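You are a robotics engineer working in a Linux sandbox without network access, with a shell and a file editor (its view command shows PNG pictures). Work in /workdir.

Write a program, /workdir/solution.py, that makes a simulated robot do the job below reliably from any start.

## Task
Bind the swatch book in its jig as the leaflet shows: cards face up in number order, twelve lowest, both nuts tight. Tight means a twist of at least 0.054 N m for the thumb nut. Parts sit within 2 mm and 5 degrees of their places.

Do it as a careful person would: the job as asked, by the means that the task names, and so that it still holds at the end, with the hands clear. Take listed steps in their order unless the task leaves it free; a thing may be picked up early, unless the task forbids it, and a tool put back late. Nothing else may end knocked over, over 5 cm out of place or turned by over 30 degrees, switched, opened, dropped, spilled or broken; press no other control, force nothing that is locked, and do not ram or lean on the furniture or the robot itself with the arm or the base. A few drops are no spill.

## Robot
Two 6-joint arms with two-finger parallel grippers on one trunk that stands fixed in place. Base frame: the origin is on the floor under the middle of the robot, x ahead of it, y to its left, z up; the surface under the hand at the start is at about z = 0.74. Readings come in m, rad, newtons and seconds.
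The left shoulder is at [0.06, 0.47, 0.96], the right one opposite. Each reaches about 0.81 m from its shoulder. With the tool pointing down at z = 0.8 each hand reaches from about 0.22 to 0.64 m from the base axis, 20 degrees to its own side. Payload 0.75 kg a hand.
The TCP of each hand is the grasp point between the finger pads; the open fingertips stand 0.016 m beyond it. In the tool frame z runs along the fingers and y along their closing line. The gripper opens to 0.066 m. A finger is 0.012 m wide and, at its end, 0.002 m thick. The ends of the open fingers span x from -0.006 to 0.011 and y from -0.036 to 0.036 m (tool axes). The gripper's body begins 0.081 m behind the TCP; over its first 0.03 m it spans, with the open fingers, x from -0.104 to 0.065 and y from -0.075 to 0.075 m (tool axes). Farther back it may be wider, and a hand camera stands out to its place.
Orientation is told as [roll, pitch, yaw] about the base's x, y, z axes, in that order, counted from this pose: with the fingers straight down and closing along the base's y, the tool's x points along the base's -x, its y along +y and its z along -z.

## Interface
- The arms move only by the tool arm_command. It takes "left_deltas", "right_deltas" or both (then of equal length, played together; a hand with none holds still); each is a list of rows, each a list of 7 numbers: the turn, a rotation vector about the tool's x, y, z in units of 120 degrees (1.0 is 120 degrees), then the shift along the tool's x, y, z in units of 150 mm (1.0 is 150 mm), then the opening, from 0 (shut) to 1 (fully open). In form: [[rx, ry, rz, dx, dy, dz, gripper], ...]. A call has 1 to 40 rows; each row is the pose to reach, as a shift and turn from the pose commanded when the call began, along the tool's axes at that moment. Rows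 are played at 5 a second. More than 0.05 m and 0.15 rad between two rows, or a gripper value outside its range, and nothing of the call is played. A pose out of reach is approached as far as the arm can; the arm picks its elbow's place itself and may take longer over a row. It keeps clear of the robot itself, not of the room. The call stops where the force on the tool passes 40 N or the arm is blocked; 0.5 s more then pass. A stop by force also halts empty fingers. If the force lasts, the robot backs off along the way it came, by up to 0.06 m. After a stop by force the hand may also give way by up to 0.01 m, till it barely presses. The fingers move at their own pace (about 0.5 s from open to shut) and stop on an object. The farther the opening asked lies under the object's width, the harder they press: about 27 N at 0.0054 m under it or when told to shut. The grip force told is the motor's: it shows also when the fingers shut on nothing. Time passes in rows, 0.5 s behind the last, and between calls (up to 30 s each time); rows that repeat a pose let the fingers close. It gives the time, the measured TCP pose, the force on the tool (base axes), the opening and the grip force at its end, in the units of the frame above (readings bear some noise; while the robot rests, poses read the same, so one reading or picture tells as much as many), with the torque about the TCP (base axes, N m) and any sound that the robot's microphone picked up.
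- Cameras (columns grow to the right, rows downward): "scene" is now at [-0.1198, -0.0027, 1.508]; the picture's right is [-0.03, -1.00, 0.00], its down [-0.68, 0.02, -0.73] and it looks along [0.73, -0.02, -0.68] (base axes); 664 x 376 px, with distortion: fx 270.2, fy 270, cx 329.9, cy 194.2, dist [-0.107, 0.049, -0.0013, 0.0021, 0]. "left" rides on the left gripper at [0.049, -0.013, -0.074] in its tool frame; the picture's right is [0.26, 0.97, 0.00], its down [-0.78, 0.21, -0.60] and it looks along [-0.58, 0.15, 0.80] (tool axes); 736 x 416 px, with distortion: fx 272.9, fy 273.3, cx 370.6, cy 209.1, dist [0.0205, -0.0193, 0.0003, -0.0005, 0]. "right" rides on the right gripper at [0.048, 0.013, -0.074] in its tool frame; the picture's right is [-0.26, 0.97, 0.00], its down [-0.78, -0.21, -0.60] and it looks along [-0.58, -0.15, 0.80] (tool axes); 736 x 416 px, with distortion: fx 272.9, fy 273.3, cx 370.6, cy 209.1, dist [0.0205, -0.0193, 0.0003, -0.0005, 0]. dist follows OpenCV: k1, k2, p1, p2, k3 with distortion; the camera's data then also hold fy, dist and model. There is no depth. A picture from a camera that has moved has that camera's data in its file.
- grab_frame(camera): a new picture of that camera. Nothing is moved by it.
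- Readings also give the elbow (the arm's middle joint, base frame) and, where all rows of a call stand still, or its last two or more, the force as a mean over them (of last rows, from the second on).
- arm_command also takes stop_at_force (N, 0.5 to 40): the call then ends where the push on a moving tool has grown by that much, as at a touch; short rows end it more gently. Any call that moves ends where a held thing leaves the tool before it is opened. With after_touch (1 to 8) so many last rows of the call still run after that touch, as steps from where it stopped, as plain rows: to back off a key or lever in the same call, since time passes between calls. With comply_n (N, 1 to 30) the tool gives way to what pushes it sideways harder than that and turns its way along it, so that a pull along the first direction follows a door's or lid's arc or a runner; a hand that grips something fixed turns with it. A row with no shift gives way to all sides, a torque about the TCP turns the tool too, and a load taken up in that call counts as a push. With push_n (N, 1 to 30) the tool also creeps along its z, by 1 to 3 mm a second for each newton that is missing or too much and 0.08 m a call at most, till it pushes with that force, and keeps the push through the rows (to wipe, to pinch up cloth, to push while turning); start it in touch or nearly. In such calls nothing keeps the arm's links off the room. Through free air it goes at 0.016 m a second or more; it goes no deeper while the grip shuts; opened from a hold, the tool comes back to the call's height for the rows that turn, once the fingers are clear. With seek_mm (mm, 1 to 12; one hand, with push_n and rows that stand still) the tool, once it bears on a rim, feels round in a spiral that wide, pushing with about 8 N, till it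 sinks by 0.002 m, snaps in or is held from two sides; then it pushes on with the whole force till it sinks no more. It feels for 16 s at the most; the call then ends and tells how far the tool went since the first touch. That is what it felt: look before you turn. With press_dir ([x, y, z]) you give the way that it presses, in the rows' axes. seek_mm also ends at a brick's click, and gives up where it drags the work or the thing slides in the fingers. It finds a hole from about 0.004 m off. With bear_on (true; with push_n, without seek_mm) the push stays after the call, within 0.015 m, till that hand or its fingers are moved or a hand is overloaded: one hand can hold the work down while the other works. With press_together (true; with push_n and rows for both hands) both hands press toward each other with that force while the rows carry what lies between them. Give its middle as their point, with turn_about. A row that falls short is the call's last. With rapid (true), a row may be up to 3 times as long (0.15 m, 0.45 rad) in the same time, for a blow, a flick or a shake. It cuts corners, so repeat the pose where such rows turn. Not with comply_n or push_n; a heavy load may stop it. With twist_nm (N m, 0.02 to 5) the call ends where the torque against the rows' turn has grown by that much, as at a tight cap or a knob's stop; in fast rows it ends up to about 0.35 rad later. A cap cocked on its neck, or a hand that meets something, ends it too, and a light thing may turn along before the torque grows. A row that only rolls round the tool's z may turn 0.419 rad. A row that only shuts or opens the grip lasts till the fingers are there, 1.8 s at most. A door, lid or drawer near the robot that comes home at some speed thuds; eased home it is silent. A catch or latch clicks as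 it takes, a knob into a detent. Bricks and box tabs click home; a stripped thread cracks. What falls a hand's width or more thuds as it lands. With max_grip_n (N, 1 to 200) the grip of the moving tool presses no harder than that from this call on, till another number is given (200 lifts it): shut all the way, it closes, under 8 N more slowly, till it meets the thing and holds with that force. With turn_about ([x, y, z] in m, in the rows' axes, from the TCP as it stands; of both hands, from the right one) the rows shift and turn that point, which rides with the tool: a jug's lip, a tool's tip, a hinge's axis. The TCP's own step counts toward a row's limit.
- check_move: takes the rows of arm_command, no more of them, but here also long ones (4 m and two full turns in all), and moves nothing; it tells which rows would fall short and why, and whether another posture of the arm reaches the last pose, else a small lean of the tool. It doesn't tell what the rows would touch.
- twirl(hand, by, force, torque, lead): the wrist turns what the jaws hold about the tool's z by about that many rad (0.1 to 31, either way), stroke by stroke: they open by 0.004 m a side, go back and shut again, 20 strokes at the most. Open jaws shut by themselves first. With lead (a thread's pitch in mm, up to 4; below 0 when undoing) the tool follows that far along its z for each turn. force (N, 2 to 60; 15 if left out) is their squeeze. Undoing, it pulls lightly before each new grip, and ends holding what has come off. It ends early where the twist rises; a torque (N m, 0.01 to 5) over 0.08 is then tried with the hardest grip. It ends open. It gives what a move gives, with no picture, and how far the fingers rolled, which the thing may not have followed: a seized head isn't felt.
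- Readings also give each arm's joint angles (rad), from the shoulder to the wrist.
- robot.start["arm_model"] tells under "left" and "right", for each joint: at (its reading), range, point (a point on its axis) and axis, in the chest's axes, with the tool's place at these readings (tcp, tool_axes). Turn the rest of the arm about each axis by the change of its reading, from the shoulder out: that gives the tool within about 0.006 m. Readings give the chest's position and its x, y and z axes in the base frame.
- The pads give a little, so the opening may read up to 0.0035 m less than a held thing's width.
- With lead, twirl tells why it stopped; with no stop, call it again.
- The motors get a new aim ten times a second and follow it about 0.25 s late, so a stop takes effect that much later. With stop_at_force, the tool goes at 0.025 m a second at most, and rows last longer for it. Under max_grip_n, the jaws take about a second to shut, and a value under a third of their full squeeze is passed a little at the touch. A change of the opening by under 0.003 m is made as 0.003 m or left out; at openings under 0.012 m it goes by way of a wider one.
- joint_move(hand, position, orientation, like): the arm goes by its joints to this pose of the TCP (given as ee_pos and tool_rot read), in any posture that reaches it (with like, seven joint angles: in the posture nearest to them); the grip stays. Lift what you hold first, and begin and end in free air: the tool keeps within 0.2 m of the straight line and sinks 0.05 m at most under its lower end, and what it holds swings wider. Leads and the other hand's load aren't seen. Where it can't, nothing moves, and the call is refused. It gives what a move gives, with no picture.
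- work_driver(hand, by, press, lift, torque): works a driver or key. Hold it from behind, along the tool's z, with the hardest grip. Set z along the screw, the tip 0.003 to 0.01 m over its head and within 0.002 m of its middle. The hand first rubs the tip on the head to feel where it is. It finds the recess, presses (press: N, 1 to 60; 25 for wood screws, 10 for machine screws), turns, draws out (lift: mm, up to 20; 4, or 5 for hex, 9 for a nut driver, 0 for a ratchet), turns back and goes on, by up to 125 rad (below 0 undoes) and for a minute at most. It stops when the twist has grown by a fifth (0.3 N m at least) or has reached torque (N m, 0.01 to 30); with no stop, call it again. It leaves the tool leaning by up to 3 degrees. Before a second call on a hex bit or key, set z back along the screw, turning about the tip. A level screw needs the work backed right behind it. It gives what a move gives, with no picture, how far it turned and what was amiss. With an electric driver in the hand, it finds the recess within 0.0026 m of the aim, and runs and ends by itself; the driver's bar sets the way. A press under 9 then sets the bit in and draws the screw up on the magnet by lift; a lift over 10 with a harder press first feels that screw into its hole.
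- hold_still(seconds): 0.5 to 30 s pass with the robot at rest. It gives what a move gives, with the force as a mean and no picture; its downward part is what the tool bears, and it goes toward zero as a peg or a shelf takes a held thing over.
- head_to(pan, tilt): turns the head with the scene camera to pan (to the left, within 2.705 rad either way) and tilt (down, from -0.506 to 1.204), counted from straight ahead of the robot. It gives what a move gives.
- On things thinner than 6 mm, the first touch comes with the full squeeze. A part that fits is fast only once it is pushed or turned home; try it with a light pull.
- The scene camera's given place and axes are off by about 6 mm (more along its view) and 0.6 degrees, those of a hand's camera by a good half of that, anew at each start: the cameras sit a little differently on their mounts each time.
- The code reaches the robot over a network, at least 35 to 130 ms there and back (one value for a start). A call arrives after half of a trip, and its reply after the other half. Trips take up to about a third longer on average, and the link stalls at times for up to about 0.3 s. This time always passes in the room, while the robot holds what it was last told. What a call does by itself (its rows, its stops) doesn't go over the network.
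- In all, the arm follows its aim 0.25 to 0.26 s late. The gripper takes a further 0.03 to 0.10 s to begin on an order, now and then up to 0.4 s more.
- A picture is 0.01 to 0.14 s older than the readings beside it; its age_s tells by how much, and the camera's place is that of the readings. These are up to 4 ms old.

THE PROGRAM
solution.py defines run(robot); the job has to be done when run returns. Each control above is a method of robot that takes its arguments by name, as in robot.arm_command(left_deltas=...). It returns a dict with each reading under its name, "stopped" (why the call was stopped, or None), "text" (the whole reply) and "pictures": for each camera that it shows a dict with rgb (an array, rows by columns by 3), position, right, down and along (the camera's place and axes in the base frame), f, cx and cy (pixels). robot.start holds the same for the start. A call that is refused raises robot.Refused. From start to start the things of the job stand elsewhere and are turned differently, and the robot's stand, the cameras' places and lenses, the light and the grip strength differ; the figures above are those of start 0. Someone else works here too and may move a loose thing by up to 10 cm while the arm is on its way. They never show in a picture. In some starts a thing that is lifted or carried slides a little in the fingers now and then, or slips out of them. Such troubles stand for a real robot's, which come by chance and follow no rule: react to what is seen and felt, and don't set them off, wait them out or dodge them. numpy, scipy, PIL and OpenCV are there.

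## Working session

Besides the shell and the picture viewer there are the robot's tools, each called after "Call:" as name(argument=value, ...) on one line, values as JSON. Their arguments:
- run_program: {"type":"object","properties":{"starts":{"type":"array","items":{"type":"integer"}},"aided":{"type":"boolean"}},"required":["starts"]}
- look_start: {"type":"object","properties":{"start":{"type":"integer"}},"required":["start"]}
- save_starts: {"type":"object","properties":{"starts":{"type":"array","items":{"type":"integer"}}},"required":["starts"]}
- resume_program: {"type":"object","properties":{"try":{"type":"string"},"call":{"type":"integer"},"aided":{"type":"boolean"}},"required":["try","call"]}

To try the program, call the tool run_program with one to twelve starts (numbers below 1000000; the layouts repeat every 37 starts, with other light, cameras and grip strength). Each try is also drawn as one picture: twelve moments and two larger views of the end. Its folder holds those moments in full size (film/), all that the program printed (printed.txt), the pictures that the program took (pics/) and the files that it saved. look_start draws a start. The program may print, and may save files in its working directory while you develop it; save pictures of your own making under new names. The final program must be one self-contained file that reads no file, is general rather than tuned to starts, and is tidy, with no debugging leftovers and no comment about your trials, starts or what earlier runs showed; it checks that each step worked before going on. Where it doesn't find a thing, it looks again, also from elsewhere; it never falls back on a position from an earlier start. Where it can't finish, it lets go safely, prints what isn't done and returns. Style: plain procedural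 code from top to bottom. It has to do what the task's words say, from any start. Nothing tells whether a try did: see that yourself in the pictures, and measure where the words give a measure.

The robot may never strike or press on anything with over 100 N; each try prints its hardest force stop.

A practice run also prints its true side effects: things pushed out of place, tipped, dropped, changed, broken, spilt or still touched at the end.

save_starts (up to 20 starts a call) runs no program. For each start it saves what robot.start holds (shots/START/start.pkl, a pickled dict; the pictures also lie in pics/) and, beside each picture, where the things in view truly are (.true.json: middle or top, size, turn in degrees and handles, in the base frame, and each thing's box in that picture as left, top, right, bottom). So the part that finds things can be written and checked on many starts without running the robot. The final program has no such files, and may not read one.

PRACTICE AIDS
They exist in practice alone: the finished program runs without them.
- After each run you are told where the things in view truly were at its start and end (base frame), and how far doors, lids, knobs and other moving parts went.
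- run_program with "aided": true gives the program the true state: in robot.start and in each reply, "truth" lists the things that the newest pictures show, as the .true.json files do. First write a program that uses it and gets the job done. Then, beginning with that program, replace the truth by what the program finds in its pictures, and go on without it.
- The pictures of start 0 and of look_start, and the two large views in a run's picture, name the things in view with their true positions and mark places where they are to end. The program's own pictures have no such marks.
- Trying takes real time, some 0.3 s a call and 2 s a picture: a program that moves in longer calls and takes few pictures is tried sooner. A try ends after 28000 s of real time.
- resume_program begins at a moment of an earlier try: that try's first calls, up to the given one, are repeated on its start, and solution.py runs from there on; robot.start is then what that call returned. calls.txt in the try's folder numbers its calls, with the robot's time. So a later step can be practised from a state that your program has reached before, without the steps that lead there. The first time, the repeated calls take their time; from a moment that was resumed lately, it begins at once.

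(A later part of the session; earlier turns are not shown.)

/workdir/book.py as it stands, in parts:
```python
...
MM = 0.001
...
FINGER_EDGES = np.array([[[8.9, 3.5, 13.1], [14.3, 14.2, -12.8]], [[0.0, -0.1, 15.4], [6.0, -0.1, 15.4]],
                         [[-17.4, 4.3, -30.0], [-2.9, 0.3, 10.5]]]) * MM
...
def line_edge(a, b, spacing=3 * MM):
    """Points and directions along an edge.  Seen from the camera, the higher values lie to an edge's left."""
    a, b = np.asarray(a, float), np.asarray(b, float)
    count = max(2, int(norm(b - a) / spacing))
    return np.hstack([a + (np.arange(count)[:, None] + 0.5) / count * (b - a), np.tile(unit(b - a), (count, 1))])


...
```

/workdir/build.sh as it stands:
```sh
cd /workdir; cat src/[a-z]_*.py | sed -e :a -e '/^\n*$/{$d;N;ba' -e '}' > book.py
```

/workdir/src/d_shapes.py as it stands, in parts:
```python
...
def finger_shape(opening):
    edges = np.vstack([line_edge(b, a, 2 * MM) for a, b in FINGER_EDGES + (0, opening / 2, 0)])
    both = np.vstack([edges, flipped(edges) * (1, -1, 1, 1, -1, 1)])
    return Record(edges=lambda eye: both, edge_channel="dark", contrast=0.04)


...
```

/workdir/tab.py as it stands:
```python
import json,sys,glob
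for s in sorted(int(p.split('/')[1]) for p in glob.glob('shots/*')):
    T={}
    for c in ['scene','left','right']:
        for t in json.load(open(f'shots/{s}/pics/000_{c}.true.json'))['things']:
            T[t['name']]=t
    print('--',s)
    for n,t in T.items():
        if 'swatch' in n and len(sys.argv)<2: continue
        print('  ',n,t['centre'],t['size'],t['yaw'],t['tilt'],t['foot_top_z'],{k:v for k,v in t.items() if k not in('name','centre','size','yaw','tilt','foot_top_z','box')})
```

```bash
cd /workdir; cat src/c_vision.py src/d_shapes.py t1.py
```

```text
# ---------------------------------------------------------------- pictures

# One finger in the tool frame, y counted from its inner face: three straight edges and the corners of its hull.
FINGER_EDGES = np.array([[[8.9, 3.5, 13.1], [14.3, 14.2, -12.8]], [[0.0, -0.1, 15.4], [6.0, -0.1, 15.4]],
                         [[-17.4, 4.3, -30.0], [-2.9, 0.3, 10.5]]]) * MM
FINGER_HULLS = [np.array([[8.3, 2.3, 16], [8.3, 0, 16], [-1, 0, 16], [22, 31, -53], [-27, 0, -62], [22, 0, -53]]) * MM,
                np.array([[25, 0, -47], [29, 0, -54], [25, 34, -47], [29, 34, -54], [0, 40, -75], [-27, 0, -62],
                          [5, 0, -80]]) * MM]


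def make_view(picture, T):
    rgb = picture["rgb"].astype(np.float32)
    return Record(lens=picture, T=T, rgb=rgb, free=np.ones(rgb.shape[:2], np.uint8), channels={})


def hand_view(arm):
    """A picture from the hand's camera, with the fingers masked out."""
    view = make_view(arm.robot.grab_frame(camera=arm.side)["pictures"][arm.side], arm.T @ arm.mount)
    view.arm, view.q, view.tool, view.opening = arm, arm.q, arm.T, arm.opening
    for hull, side in itertools.product(FINGER_HULLS, (1, -1)):
        mask_out(view, apply(arm.T, (hull + (0, arm.opening / 2, 0)) * (1, side, 1)), 4)
    return view


def scene_view(robot):
    picture = robot.grab_frame(camera="scene")["pictures"]["scene"]
    return make_view(picture, camera_pose(picture))


def project(view, points):
    """Pixels of points in the base frame."""
    p = (points - view.T[:3, 3]) @ view.T[:3, :3]
    x, y = (p[..., k] / np.maximum(p[..., 2], 1e-3) for k in (0, 1))
    lens = view.lens
    k1, k2, p1, p2, k3 = lens["dist"]
    r = np.minimum(x * x + y * y, 3.0)
    radial = 1 + r * (k1 + r * (k2 + r * k3))
    xc, yc = np.clip(x, -2, 2), np.clip(y, -2, 2)
    u = lens["cx"] + lens["f"] * (x * radial + 2 * p1 * xc * yc + p2 * (r + 2 * xc * xc))
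    v = lens["cy"] + lens["fy"] * (y * radial + 2 * p2 * xc * yc + p1 * (r + 2 * yc * yc))
    return np.clip(np.stack([u, v], -1), -2e4, 2e4)


def sample(image, pixels):
    """Values of an image at a two-dimensional array of pixels; zero outside it."""
    return cv2.remap(image, pixels.astype(np.float32), None, cv2.INTER_LINEAR)


def mask_out(view, corners, margin):
    """Mark the convex body with these corners as hiding what is behind it."""
    points = np.concatenate([a + np.linspace(0, 1, 8)[:, None] * (b - a) for a, b in itertools.combinations(corners, 2)])
    points = points[(points - view.T[:3, 3]) @ view.T[:3, 2] > 5 * MM]
    hull = cv2.convexHull(project(view, points).round().astype(np.int32))
    cv2.fillConvexPoly(view.free, hull, 0)
    cv2.polylines(view.free, [hull], True, 0, 2 * margin)


def channel(view, name):
    """The picture as one number a pixel, in which a material stands out as high."""
    if name not in view.channels:
        r, g, b = cv2.split(cv2.GaussianBlur(view.rgb, (0, 0), 0.7))
        view.channels[name] = {"white": lambda: np.minimum(np.minimum(r, g), b) / 255,
                               "dark": lambda: 1 - np.maximum(np.maximum(r, g), b) / 255,
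                               "navy": lambda: (b - r) / (b + r + 30),
                               "wood": lambda: (r - b) / (b + r + 30),
                               "brass": lambda: (g - b) / (g + b + 30)}[name]()
    return view.channels[name]


# ---------------------------------------------------------------- finding a shape in a picture

def find_pattern(view, shape, centre, span, yaws, grid):
    """Match a shape's pattern in the picture as seen from above, on the level of a centre and within span of it.

    Gives the best places as (score, pose), the best first.
    """
    half = int(shape.radius / grid) + 1
    xs, ys = (centre[k] + grid * np.arange(-int(span[k] / grid) - half, int(span[k] / grid) + half + 1) for k in (0, 1))
    pixels = project(view, np.stack(np.broadcast_arrays(xs[:, None], ys[None], centre[2]), -1))
    seen = (sample(view.free.astype(np.float32), pixels) > 0.99).astype(np.float32)
    image = sample(channel(view, shape.channel), pixels) * seen
    u, v = np.mgrid[-half:half + 1, -half:half + 1] * grid
    scores = []
    for yaw in yaws:
        value, weight = shape.pattern(u * np.cos(yaw) + v * np.sin(yaw), v * np.cos(yaw) - u * np.sin(yaw))
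        n, a, aa, b, bb, ab = (cv2.matchTemplate(i, (weight * k).astype(np.float32), cv2.TM_CCORR) for i, k in (
            (seen, 1), (image, 1), (image * image, 1), (seen, value), (seen, value * value), (image, value)))
        n = np.maximum(n, 1.0)
        spread = (aa - a * a / n + n * shape.noise ** 2) * (bb - b * b / n + n * 0.003)
        scores.append((ab - a * b / n) / np.sqrt(np.maximum(spread, 1e-9)) * np.minimum(1, n / weight.sum() / 0.5))
    best, which = np.max(scores, 0), np.argmax(scores, 0)
    size = 2 * int(shape.apart / grid) + 1
    peaks = np.argwhere((best == cv2.dilate(best, np.ones((size, size)))) & (best > 0.3))
    found = [(best[i, j], level_pose(xs[i + half], ys[j + half], centre[2], yaws[which[i, j]])) for i, j in peaks]
    return sorted(found, key=lambda item: -item[0])


def line_edge(a, b, spacing=3 * MM):
    """Points and directions along an edge.  Seen from the camera, the higher values lie to an edge's left."""
    a, b = np.asarray(a, float), np.asarray(b, float)
    count = max(2, int(norm(b - a) / spacing))
    return np.hstack([a + (np.arange(count)[:, None] + 0.5) / count * (b - a), np.tile(unit(b - a), (count, 1))])


def ring_edge(centre, radius, count, axis=UP):
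    u = unit(np.cross(axis, (0.3, 0.9, 0.1)))
    angle = np.linspace(0, 2 * np.pi, count, endpoint=False)[:, None]
    out = u * np.cos(angle) + np.cross(axis, u) * np.sin(angle)
    return np.hstack([centre + radius * out, np.cross(axis, out)])


def box_edges(x0, x1, y0, y1, z=0.0, eye=None, depth=0.0, spacing=3 * MM):
    """The rim of a rectangle; with an eye, the outline of the box of that depth under it."""
    corners = np.array([[x1, y0, z], [x1, y1, z], [x0, y1, z], [x0, y0, z]])
    edges = []
    for a, b in zip(corners, np.roll(corners, -1, 0)):
        near = eye is not None and np.cross(b - a, UP) @ (eye - a) > 0
        edges.append(line_edge(a - UP * depth * near, b - UP * depth * near, spacing))
    return np.vstack(edges)


def flipped(edges):
    return edges * (1, 1, 1, -1, -1, -1)


def measure_edges(view, shape, T, radius):
    """Look for the shape's edges within a radius of where pose T has them.

    Gives, for the edge points in sight, their places in the shape, their pixels as found, their normals and strengths.
    """
    edges = shape.edges(apply(inv(T), view.T[:3, 3]))
    at = project(view, apply(T, edges[:, :3]))
    along = unit(project(view, apply(T, edges[:, :3] + 0.1 * MM * edges[:, 3:])) - at)
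    normal = np.stack([along[:, 1], -along[:, 0]], 1)
    offsets = np.arange(-radius - 1, radius + 1.01, 0.5)
    pixels = at[:, None] + normal[:, None] * offsets[:, None]
    free = sample(view.free.astype(np.float32), pixels) > 0.99
    profile = sample(channel(view, shape.edge_channel), pixels)
    slope = (profile[:, 2:] - profile[:, :-2]) * (free[:, 2:] & free[:, :-2])
    nearness = 1 - 0.5 * (offsets[2:-2] / radius) ** 2
    crest = (slope[:, 1:-1] >= slope[:, :-2]) & (slope[:, 1:-1] >= slope[:, 2:])
    k = (slope[:, 1:-1] * crest * nearness).argmax(1) + 1
    low, peak, high = (slope[np.arange(len(k)), k + d] for d in (-1, 0, 1))
    offset = offsets[k + 1] + np.clip(0.25 * (low - high) / np.minimum(low - 2 * peak + high, -1e-6), -0.5, 0.5)
    middle = len(offsets) // 2
    seen = free[:, middle - 3:middle + 4].all(1)
    return edges[seen, :3], (at + normal * offset[:, None])[seen], normal[seen], peak[seen], len(edges)


def fit_edges(views, shape, guess, doubt, radii=(8, 5, 3, 2)):
    """The pose that lays the shape's edges on those in the views.  doubt is the guess's standard error, six numbers.

    The result also tells what share of the edges is in sight, what share of those was found, and the fit's information.
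    """
    T, bloom = guess, 0.0                       # bloom: by how many pixels bright areas spread
    prior = np.diag(np.r_[doubt, 0.4] ** -2.0)
    for radius in radii:
        found = [measure_edges(view, shape, T, radius) for view in views]
        strength = np.concatenate([f[3] for f in found])
        if len(strength) < 6:
            return Record(T=guess, seen=0.0, support=0.0, information=prior[:6, :6])

        def misses(T):
            return np.concatenate([((project(view, apply(T, points)) - pixels) * normals).sum(1)
                                   for view, (points, pixels, normals, _, _) in zip(views, found)])

        for scale in (radius / 2, radius / 3, radius / 4):
            miss = misses(T)
            J = np.column_stack([(misses(nudged(T, step)) - miss) / 1e-5 for step in 1e-5 * np.eye(6)] + [np.ones(len(miss))])
            miss += bloom
            weight = np.clip(strength / shape.contrast, 0, 1) ** 2 / (1 + (miss / scale) ** 2) ** 2 / (2 * scale) ** 2
            information = J.T @ (J * weight[:, None])
            step = -np.linalg.solve(information + prior, J.T @ (weight * miss) + prior @ np.r_[difference(T, guess), bloom])
            T, bloom = nudged(T, step), bloom + step[6]
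    good = (np.abs(misses(T) + bloom) < 1.0) & (strength > shape.contrast / 2)
    information = information[:6, :6] - np.outer(information[6, :6], information[6, :6]) / (information + prior)[6, 6]
    return Record(T=T, seen=len(good) / found[0][4], support=good.mean(), information=information)


# ---------------------------------------------------------------- the things of the job

LENGTH, WIDTH, THICK = 130 * MM, 56 * MM, 3 * MM                # of cards and covers
HOLES = np.array([[54, 18, 0], [54, -18, 0]]) * MM
HOLE_RADIUS = 3.25 * MM
SWATCH = np.array([-37, 39, -23.2, 12.8]) * MM                  # x from, x to, y from, y to
COVER_PICTURE = np.array([-56.5, 0, -20.4, 20.4]) * MM
PLATE = np.array([-LENGTH, LENGTH, -WIDTH, WIDTH]) / 2
ON_RAILS = TABLE + 17 * MM                                      # height of a card's face on its board


def inside(x, y, box, margin=0.0):
    return (x > box[0] - margin) & (x < box[1] + margin) & (y > box[2] - margin) & (y < box[3] + margin)


def hole_edges():
    return np.vstack([ring_edge(hole, HOLE_RADIUS, 16) for hole in HOLES])


def card_pattern(x, y):
    ink = inside(x, y, SWATCH) * np.interp(x, SWATCH[:2] * (1, -0.4), (0.3, 0.7))
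    ink += 0.25 * inside(x, y, np.array([-61, -44, -14, 9]) * MM)
    return 0.4 + 0.6 * inside(x, y, PLATE) - ink, inside(x, y, PLATE, 7 * MM) * 1.0


def card_edges(eye):
    return np.vstack([box_edges(*PLATE), flipped(hole_edges()), flipped(box_edges(*SWATCH, spacing=5 * MM))])


def finger_shape(opening):
    edges = np.vstack([line_edge(a, b, 2 * MM) for a, b in FINGER_EDGES + (0, opening / 2, 0)])
    both = np.vstack([edges, flipped(edges) * (1, -1, 1, 1, -1, 1)])
    return Record(edges=lambda eye: both, edge_channel="dark", contrast=0.04)


CARD = Record(pattern=card_pattern, channel="white", noise=0.04, radius=80 * MM, apart=40 * MM,
              edges=card_edges, edge_channel="white", contrast=0.04)


from book import *
import pickle,json,time
np.set_printoptions(precision=2,suppress=True,linewidth=200)
class Rb: pass
m,Xs=pickle.load(open('fing.pkl','rb'))
log=pickle.load(open('runs/004_start0/log.pkl','rb'));P=[r for r in log if 'right' in r.get('pictures',{})]
r=Rb();r.start=pickle.load(open('shots/0/start.pkl','rb'));arm=make_arm(r,'right');arm.mount=Xs[0]
ims=[]
for k,o in((1,.066),(5,.033),(6,0)):
    r.grab_frame=lambda camera:P[k];arm.opening=o
    v=hand_view(arm);im=(255*(v.rgb/255)**.5).astype(np.uint8);c,_=cv2.findContours(v.free,cv2.RETR_LIST,cv2.CHAIN_APPROX_NONE);cv2.drawContours(im,c,-1,(255,0,0));ims.append(im)
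r.start=pickle.load(open('shots/0/start.pkl','rb'));arm=make_arm(r,'left');arm.mount=Xs[1];r.grab_frame=lambda camera:r.start
v=hand_view(arm);im=(255*(v.rgb/255)**.5).astype(np.uint8);c,_=cv2.findContours(v.free,cv2.RETR_LIST,cv2.CHAIN_APPROX_NONE);cv2.drawContours(im,c,-1,(255,0,0));ims.append(im)
cv2.imwrite('pics/m.png',np.vstack([np.hstack(ims[:2]),np.hstack(ims[2:])])[...,::-1])
E=[]
for s in range(37):
  for i,side in enumerate(('right','left')):
    r.start=pickle.load(open(f'shots/{s}/start.pkl','rb'));arm=make_arm(r,side)
    v=make_view(r.start['pictures'][side],arm.nominal_mount)
    f=fit_edges([v],finger_shape(.066),np.eye(4),[.004]*3+[.004]*3,(24,14,8,4,2,2))
    X=inv(f.T)@arm.nominal_mount
    E.append(np.r_[(apply(X@inv(Xs[2*s+i]),TIP)-TIP)*1e3,f.support])
E=np.array(E);print(E.mean(0),E.std(0),E.min(0),E.max(0))
```

```bash
cd /workdir; python - <<'E'
import re
s=open('src/d_shapes.py').read()
s=s.replace("edges = np.vstack([line_edge(a, b, 2 * MM) for a, b in FINGER_EDGES + (0, opening / 2, 0)])","edges = np.vstack([line_edge(b, a, 2 * MM) for a, b in FINGER_EDGES + (0, opening / 2, 0)])")
open('src/d_shapes.py','w').write(s)
E
sh build.sh; python t1.py; cat fing.py; cat mont.py; cat solution.py
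```

```text
[ 0.03  0.   -0.    0.99] [0.05 0.04 0.14 0.02] [-0.08 -0.07 -0.24  0.92] [0.12 0.15 0.57 1.  ]
from an2 import *
from scipy.sparse import lil_matrix
np.set_printoptions(precision=4)
log=pickle.load(open('runs/004_start0/log.pkl','rb'))
P=[r for r in log if 'right' in r.get('pictures',{})]
V=[];Xs=[]
for s in range(37):
    st=pickle.load(open(f'shots/{s}/start.pkl','rb'))
    for side in('right','left'):
        Xs.append(inv(pose(Rof(st[side+'_tool_rot']),st[side+'_ee_pos']))@campose(st['pictures'][side]))
        V.append((len(Xs)-1,st['pictures'][side],.066))
print('given mounts', np.array([x[:3,3] for x in Xs[::2]]).mean(0),np.array([x[:3,3] for x in Xs[::2]]).std(0),np.array([x[:3,3] for x in Xs[1::2]]).mean(0))
V+=[(0,P[1]['pictures']['right'],.066),(0,P[5]['pictures']['right'],log[12]['right_opening'] if 0 else .033)]
print([r['right_opening'] for r in log if 'right_opening' in r])
X0=Xs[0]@pose(np.eye(3),[-.00137,.0011,-.0027]);p=V[0][1]
obs=[(.066,1,(765,213),(1050,238)),(.066,-1,(225,346),(0,468)),(.033,1,(618,247),(1050,332)),(.033,-1,(347,315),(0,525)),(0,1,(480,282),(800,412)),(0,-1,(480,282),(110,552))]
def f(z):
    o=[]
    for op,s,a,b in obs:
        a=np.array(a)/3+[210,60]-.5;b=np.array(b)/3+[210,60]-.5;n=np.array([a[1]-b[1],b[0]-a[0]]);n/=np.linalg.norm(n)
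        for q in([z[0],z[1],.016],[z[2],z[3],-.02]):
            o.append((proj(p,ap(inv(X0),np.array([q[0],s*(q[1]+op/2),q[2]])))-a)@n)
    return o
r=least_squares(f,[.008,.001,.015,.02]);print(r.x,np.abs(r.fun).max())
# model: xa ya | xd yd (z=-.02) | tip: y0 zt | back: xb (z=.016) xc (z=-.03)
m=np.r_[r.x,.001,.016,-.002,-.011,.001,.001]
def model(m,op):
    Pp=[];Tt=[];sg=[]
    for s in(1,-1):
        for a,b,ts,pol in(([m[0],m[1],.016],[m[2],m[3],-.02],np.linspace(.08,.8,14),1),([.006,m[4],m[5]],[0,m[4],m[5]],np.linspace(0,1,4),-1),([m[6],m[8],.016],[m[7],m[9],-.03],np.linspace(.12,1,14),-1)):
            a=np.array(a);b=np.array(b);k=np.array([1,s,1])
            for t in ts: Pp.append((a+t*(b-a)+[0,op/2,0])*k);Tt.append((b-a)*k);sg.append(pol*s)
    return np.array(Pp),np.array(Tt),np.array(sg)
def pr(X,p,m,op):
    Pp,Tt,sg=model(m,op);Xi=inv(X);a=proj(p,ap(Xi,Pp));t=proj(p,ap(Xi,Pp+Tt*.01))-a
    n=np.stack([t[:,1],-t[:,0]],1);n*=sg[:,None]/np.linalg.norm(n,axis=1)[:,None];return a,n
Z=np.zeros((len(Xs),6));G=[cv2.GaussianBlur(np.log(v[1]['rgb'].max(2)+30.).astype(np.float32),(0,0),.6) for v in V];G2=[cv2.GaussianBlur(v[1]['rgb'].max(2).astype(np.float32),(0,0),.6) for v in V]
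mt=lambda i,z:Xs[i]@pose(rv(z[:3]),z[3:])
def meas(k,rad):
    i,p,op=V[k];a,n=pr(mt(i,Z[i]),p,m,op);ss=np.arange(-rad-1,rad+1.01,.5)
    q=samp(G[k] if rad>3 else G2[k],a[:,None]+n[:,None]*ss[None,:,None]);d=q[:,2:]-q[:,:-2];kk=d[:,1:-1].argmax(1)+1;j=np.arange(len(kk))
    y0,y1,y2=d[j,kk-1],d[j,kk],d[j,kk+1];return a+n*(ss[kk+1]+np.clip(.25*(y0-y2)/np.minimum(y0-2*y1+y2,-1e-6),-.5,.5))[:,None],n
for it,rad in enumerate((25,15,8,4,3,2,2)):
    M=[meas(k,rad) for k in range(len(V))];n1=len(M[0][0])
    def f(x):
        Zz=x[10:].reshape(-1,6)
        return np.r_[(lambda e:e/(1+(e/max(.4,rad/8))**2)**.25)(np.concatenate([((pr(mt(i,Zz[i]),p,x[:10],op)[0]-q)*n).sum(1) for (i,p,op),(q,n) in zip(V,M)])),(Zz/([.004]*3+[.003]*3)).ravel()*.5,(x[:10]-m)*(1e4 if it<2 else 10)]
    S=lil_matrix((n1*len(V)+Z.size+10,10+Z.size));S[:n1*len(V),:10]=1
    for k,v in enumerate(V): S[k*n1:k*n1+n1,10+6*v[0]:16+6*v[0]]=1
    for k in range(Z.size): S[n1*len(V)+k,10+k]=1
    for k in range(10): S[n1*len(V)+Z.size+k,k]=1
    r=least_squares(f,np.r_[m,Z.ravel()],jac_sparsity=S,x_scale=.001,max_nfev=12)
    m=r.x[:10];Z=r.x[10:].reshape(-1,6);e=np.abs(r.fun[:n1*len(V)]).reshape(len(V),-1)
    print(rad,m*1e3,np.median(e),np.median(e,1).max())
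print(Z.mean(0)*1e3,Z.std(0)*1e3,np.abs(Z).max(0)*1e3);print(Z[[0,1,8,9]]*1e3);print(np.median(r.fun[:n1*len(V)].reshape(len(V),-1),0).round(1))
print(np.array([mt(i,Z[i])[:3,3] for i in range(0,74,2)]).mean(0),np.array([mt(i,Z[i])[:3,3] for i in range(0,74,2)]).std(0))
pickle.dump((m,[mt(i,Z[i]) for i in range(74)]),open('fing.pkl','wb'))
import sys,numpy as np,cv2
from PIL import Image
# mont.py out cols scale files...
out,cols,sc=sys.argv[1],int(sys.argv[2]),float(sys.argv[3])
ims=[]
for f in sys.argv[4:]:
    im=np.array(Image.open(f).convert('RGB'))
    if ('left' in f or 'right' in f) and 'film' not in f and 'dbg' not in f: im=im[::-1,::-1]
    im=cv2.resize(im,None,fx=sc,fy=sc,interpolation=cv2.INTER_CUBIC if sc>1 else cv2.INTER_AREA)
    cv2.putText(im,f.split('/')[-1][:-4],(4,14),0,0.5,(255,0,255),1)
    ims.append(im)
H=max(i.shape[0] for i in ims);W=max(i.shape[1] for i in ims)
rows=(len(ims)+cols-1)//cols
M=np.zeros((rows*H,cols*W,3),np.uint8)
for k,i in enumerate(ims): M[k//cols*H:k//cols*H+i.shape[0],k%cols*W:k%cols*W+i.shape[1]]=i
Image.fromarray(M).save(out)
import numpy as np, time, os, pickle, sys
sys.path.insert(0,'/workdir')
from an2 import *
def run(robot):
    st=robot.start
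    cmd={s:pose(Rof(st[s+'_tool_rot']),st[s+'_ee_pos']) for s in('left','right')}
    op={'left':1.,'right':1.}
    log=[]; last=[st]
    def row(s,T): 
        d=inv(cmd[s])@T; return [*(lg(d[:3,:3])/np.radians(120)),*(d[:3,3]/.15),op[s]]
    def go(s,T,g=None,step=0.03,extra=0,**k):
        if g is not None: op[s]=g
        r=np.array(row(s,T))
        n=int(max(np.linalg.norm(r[3:6])*.15/step,np.linalg.norm(r[:3])*2.1/0.12))+1
        rows=[[*(r[:6]*min(1,(i+1)/n)),op[s]] for i in range(n+extra)]
        r=robot.arm_command(**{s+'_deltas':rows},**k)
        cmd[s]=T;log.append(('move',s,T[:3,3],T[:3,:3],r)); last[0]=r
        return r
    def pic(c):
        r=robot.grab_frame(camera=c); log.append(('pic',c,last[0],r)); return r
    def O(yaw,lean,tilt=0): return Rot.from_euler('x',np.radians(lean)).as_matrix()@Rot.from_euler('y',np.radians(tilt)).as_matrix()@Rof([0,0,np.radians(yaw)])
    T={t['name']:t for t in st['truth']}
    s='left';fk=mk(st,s)
    c=np.array(T['lemon yellow swatch card']['centre'])
    T0=pose(O(-90,0),c+[0,.1,.07])
    r=go(s,T0);pic(s)
    q0=least_squares(lambda z:err(fk(z),T0),np.array(r[s+'_joint angles'])[J]).x
    for k in range(3): last[0]=robot.hold_still(seconds=1.0);log.append(('move',s,T0[:3,3],T0[:3,:3],last[0]));pic(s)
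    seq=list(np.arange(.2,1.7,.2))+list(np.arange(1.4,-1.7,-.2))+list(np.arange(-1.4,1.1,.2))
    for a in seq:
        go(s,fk(q0+np.radians(a)*np.array([.6,1,1,1,1,1])));pic(s)
    for a in(3,0,-3,0,3,0,-3,0):
        go(s,fk(q0+np.radians(a)*np.array([.6,1,1,1,1,1])),step=.004);pic(s)
    for a in(1.6,-1.6,1.6,-1.6):
        go(s,fk(q0+np.radians(a)*np.array([.6,1,1,1,1,1])))
        rows=[row(s,fk(q0+np.radians(b)*np.array([.6,1,1,1,1,1]))) for b in(0,-1.6,-1.6,0,1.3,1.3,-1,-1,.8,.8,-.6,-.6,.4,.4,-.2,0)]
        last[0]=robot.arm_command(left_deltas=rows);cmd[s]=T0;log.append(('move',s,T0[:3,3],T0[:3,:3],last[0]));pic(s)
    pickle.dump(log,open('log.pkl','wb'))
```

View /workdir/pics/m.png

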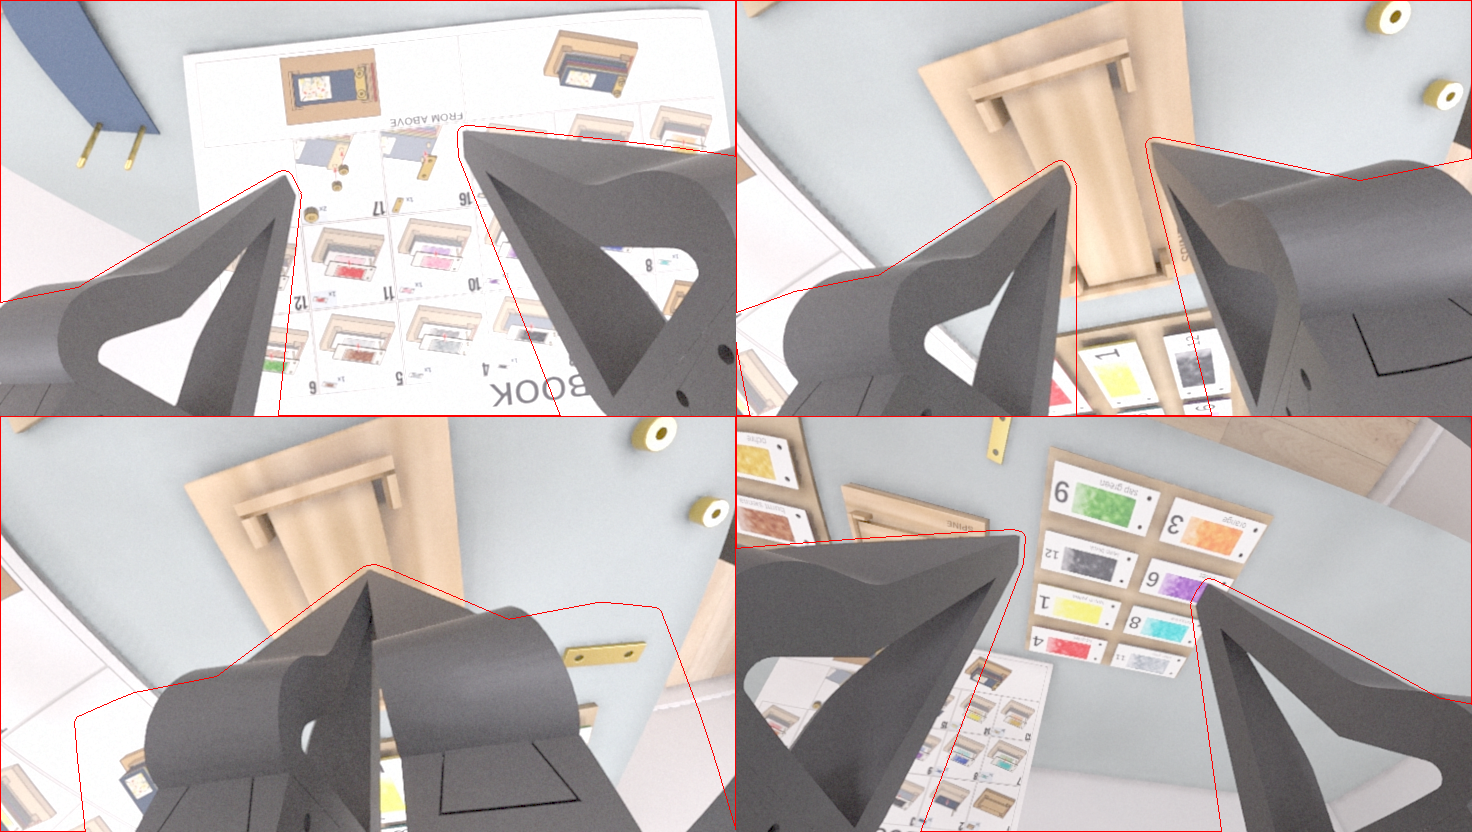

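```bash
cd /workdir; python - <<'E'
s=open('src/c_vision.py').read()
s=s.replace("[[25, 0, -47], [29, 0, -54], [25, 34, -47], [29, 34, -54], [0, 40, -75], [-27, 0, -62],","[[25, 0, -45], [30, 0, -53], [25, 24, -45], [30, 24, -53], [0, 34, -75], [-27, 0, -62],")
open('src/c_vision.py','w').write(s)
E
sh build.sh; python t1.py
python mont.py pics/m2.png 2 1.2 shots/0/pics/000_scene.png shots/10/pics/000_scene.png shots/24/pics/000_scene.png shots/29/pics/000_scene.png shots/1/pics/000_scene.png shots/36/pics/000_scene.png; ls shots/0/pics; python -c "
import json;d=json.load(open('shots/0/pics/000_scene.true.json'));print(json.dumps(d)[:1500])"; python tab.py | head -50
```

```text
[ 0.03  0.   -0.    0.99] [0.05 0.04 0.14 0.02] [-0.08 -0.07 -0.24  0.92] [0.12 0.15 0.57 1.  ]
000_left.json
000_left.png
000_left.true.json
000_right.json
000_right.png
000_right.true.json
000_scene.json
000_scene.png
000_scene.true.json
{"time_s": 0.0, "things": [{"name": "binding jig", "centre": [0.485, -0.09, 0.757], "size": [0.17, 0.12, 0.034], "yaw": -90.0, "tilt": 0, "foot_top_z": [0.74, 0.774], "box": [328, 217, 379, 247]}, {"name": "back cover", "centre": [0.675, -0.383, 0.77], "size": [0.13, 0.056, 0.053], "yaw": 165.0, "tilt": 3, "foot_top_z": [0.74, 0.8], "box": [416, 177, 427, 205]}, {"name": "lemon yellow swatch card", "centre": [0.523, 0.137, 0.755], "size": [0.13, 0.056, 0.003], "yaw": -90.0, "tilt": 0, "foot_top_z": [0.754, 0.757], "box": [271, 218, 307, 231]}, {"name": "ochre swatch card", "centre": [0.415, -0.293, 0.755], "size": [0.13, 0.056, 0.003], "yaw": -91.0, "tilt": 0, "foot_top_z": [0.754, 0.757], "box": [393, 237, 435, 252]}, {"name": "orange swatch card", "centre": [0.358, 0.286, 0.755], "size": [0.13, 0.056, 0.003], "yaw": -90.0, "tilt": 0, "foot_top_z": [0.754, 0.757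], "box": [218, 255, 261, 272]}, {"name": "scarlet swatch card", "centre": [0.605, 0.138, 0.755], "size": [0.13, 0.056, 0.003], "yaw": -90.0, "tilt": 0, "foot_top_z": [0.754, 0.757], "box": [273, 202, 308, 214]}, {"name": "rose swatch card", "centre": [0.495, -0.444, 0.755], "size": [0.13, 0.056, 0.003], "yaw": -91.0, "tilt": 0, "foot_top_z": [0.754, 0.757], "box": [429, 218, 469, 231]}, {"name": "violet swatch card", "centre": [0.44, 0.287, 0.755], "size": [0.13, 0.056, 0.003], "yaw": -90.0, "tilt": 0, "foot_top_z": [0.754, 0.757], "box": [225, 236, 264, 251]}, {"name": "ultramarine swatch card", "centre": [0.413, -0
-- 0
   binding jig [0.485, -0.09, 0.757] [0.17, 0.12, 0.034] -90.0 0 [0.74, 0.774] {}
   back cover [0.675, -0.383, 0.77] [0.13, 0.056, 0.053] 165.0 3 [0.74, 0.8] {}
   front cover [0.579, -0.295, 0.755] [0.13, 0.056, 0.003] -91.0 0 [0.754, 0.757] {}
   spine bar [0.326, 0.004, 0.742] [0.018, 0.056, 0.004] -99.0 0 [0.74, 0.744] {}
-- 1
   binding jig [0.485, 0.06, 0.757] [0.17, 0.12, 0.034] -90.0 0 [0.74, 0.774] {}
   back cover [0.642, -0.308, 0.776] [0.13, 0.056, 0.053] -175.0 9 [0.74, 0.813] {}
   front cover [0.593, -0.14, 0.755] [0.13, 0.056, 0.003] -90.0 0 [0.754, 0.757] {}
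   spine bar [0.477, -0.138, 0.759] [0.018, 0.056, 0.004] -31.0 0 [0.757, 0.761] {}
-- 2
   binding jig [0.485, 0.01, 0.757] [0.17, 0.12, 0.034] -90.0 0 [0.74, 0.774] {}
   back cover [0.627, -0.383, 0.777] [0.13, 0.056, 0.053] 33.0 11 [0.74, 0.815] {}
   front cover [0.61, -0.166, 0.755] [0.13, 0.056, 0.003] -89.0 0 [0.754, 0.757] {}
   spine bar [0.427, -0.377, 0.759] [0.018, 0.056, 0.004] 38.0 0 [0.757, 0.761] {}
-- 3
   binding jig [0.435, -0.04, 0.757] [0.17, 0.12, 0.034] -90.0 0 [0.74, 0.774] {}
   back cover [0.33, -0.311, 0.777] [0.13, 0.056, 0.053] 90.0 4 [0.746, 0.808] {}
   front cover [0.553, -0.23, 0.755] [0.13, 0.056, 0.003] -91.0 0 [0.754, 0.757] {}
   spine bar [0.292, -0.077, 0.742] [0.018, 0.056, 0.004] 89.0 0 [0.74, 0.744] {}
-- 4
   binding jig [0.435, 0.01, 0.757] [0.17, 0.12, 0.034] -90.0 0 [0.74, 0.774] {}
   back cover [0.497, -0.42, 0.771] [0.13, 0.056, 0.053] -172.0 6 [0.74, 0.802] {}
   front cover [0.532, -0.179, 0.755] [0.13, 0.056, 0.003] -92.0 0 [0.754, 0.757] {}
   spine bar [0.616, -0.299, 0.742] [0.018, 0.056, 0.004] 38.0 0 [0.74, 0.744] {}
-- 5
   binding jig [0.485, 0.01, 0.757] [0.17, 0.12, 0.034] -90.0 0 [0.74, 0.774] {}
   back cover [0.669, -0.375, 0.774] [0.13, 0.056, 0.053] -1.0 7 [0.74, 0.808] {}
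   front cover [0.596, -0.174, 0.755] [0.13, 0.056, 0.003] -91.0 0 [0.754, 0.757] {}
   spine bar [0.33, -0.23, 0.748] [0.018, 0.056, 0.004] -178.0 0 [0.746, 0.75] {}
-- 6
   binding jig [0.485, 0.06, 0.757] [0.17, 0.12, 0.034] -90.0 0 [0.74, 0.774] {}
   back cover [0.636, -0.342, 0.777] [0.13, 0.056, 0.053] 154.0 9 [0.74, 0.813] {}
   front cover [0.593, -0.147, 0.755] [0.13, 0.056, 0.003] -93.0 0 [0.754, 0.757] {}
   spine bar [0.364, -0.171, 0.754] [0.018, 0.056, 0.004] 40.0 13 [0.746, 0.761] {}
-- 7
   binding jig [0.485, -0.04, 0.757] [0.17, 0.12, 0.034] -90.0 0 [0.74, 0.774] {}
   back cover [0.669, -0.363, 0.77] [0.13, 0.056, 0.053] 71.0 7 [0.74, 0.8] {}
   front cover [0.595, -0.258, 0.755] [0.13, 0.056, 0.003] -93.0 0 [0.754, 0.757] {}
   spine bar [0.358, -0.434, 0.748] [0.018, 0.056, 0.004] 12.0 0 [0.746, 0.75] {}
-- 8
   binding jig [0.435, -0.14, 0.757] [0.17, 0.12, 0.034] -90.0 0 [0.74, 0.774] {}
   back cover [0.508, -0.574, 0.779] [0.13, 0.056, 0.053] 77.0 13 [0.737, 0.82] {}
   front cover [0.542, -0.366, 0.755] [0.13, 0.056, 0.003] -94.0 0 [0.754, 0.757] {}
   spine bar [0.317, -0.074, 0.742] [0.018, 0.056, 0.004] 158.0 0 [0.74, 0.744] {}
-- 9
   binding jig [0.435, 0.01, 0.757] [0.17, 0.12, 0.034] -90.0 0 [0.74, 0.774] {}
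   back cover [0.623, -0.347, 0.77] [0.13, 0.056, 0.053] 179.0 3 [0.74, 0.8] {}
   front cover [0.532, -0.18, 0.755] [0.13, 0.056, 0.003] -89.0 0 [0.754, 0.757] {}
   spine bar [0.392, -0.424, 0.746] [0.018, 0.056, 0.004] -146.0 8 [0.74, 0.751] {}
```

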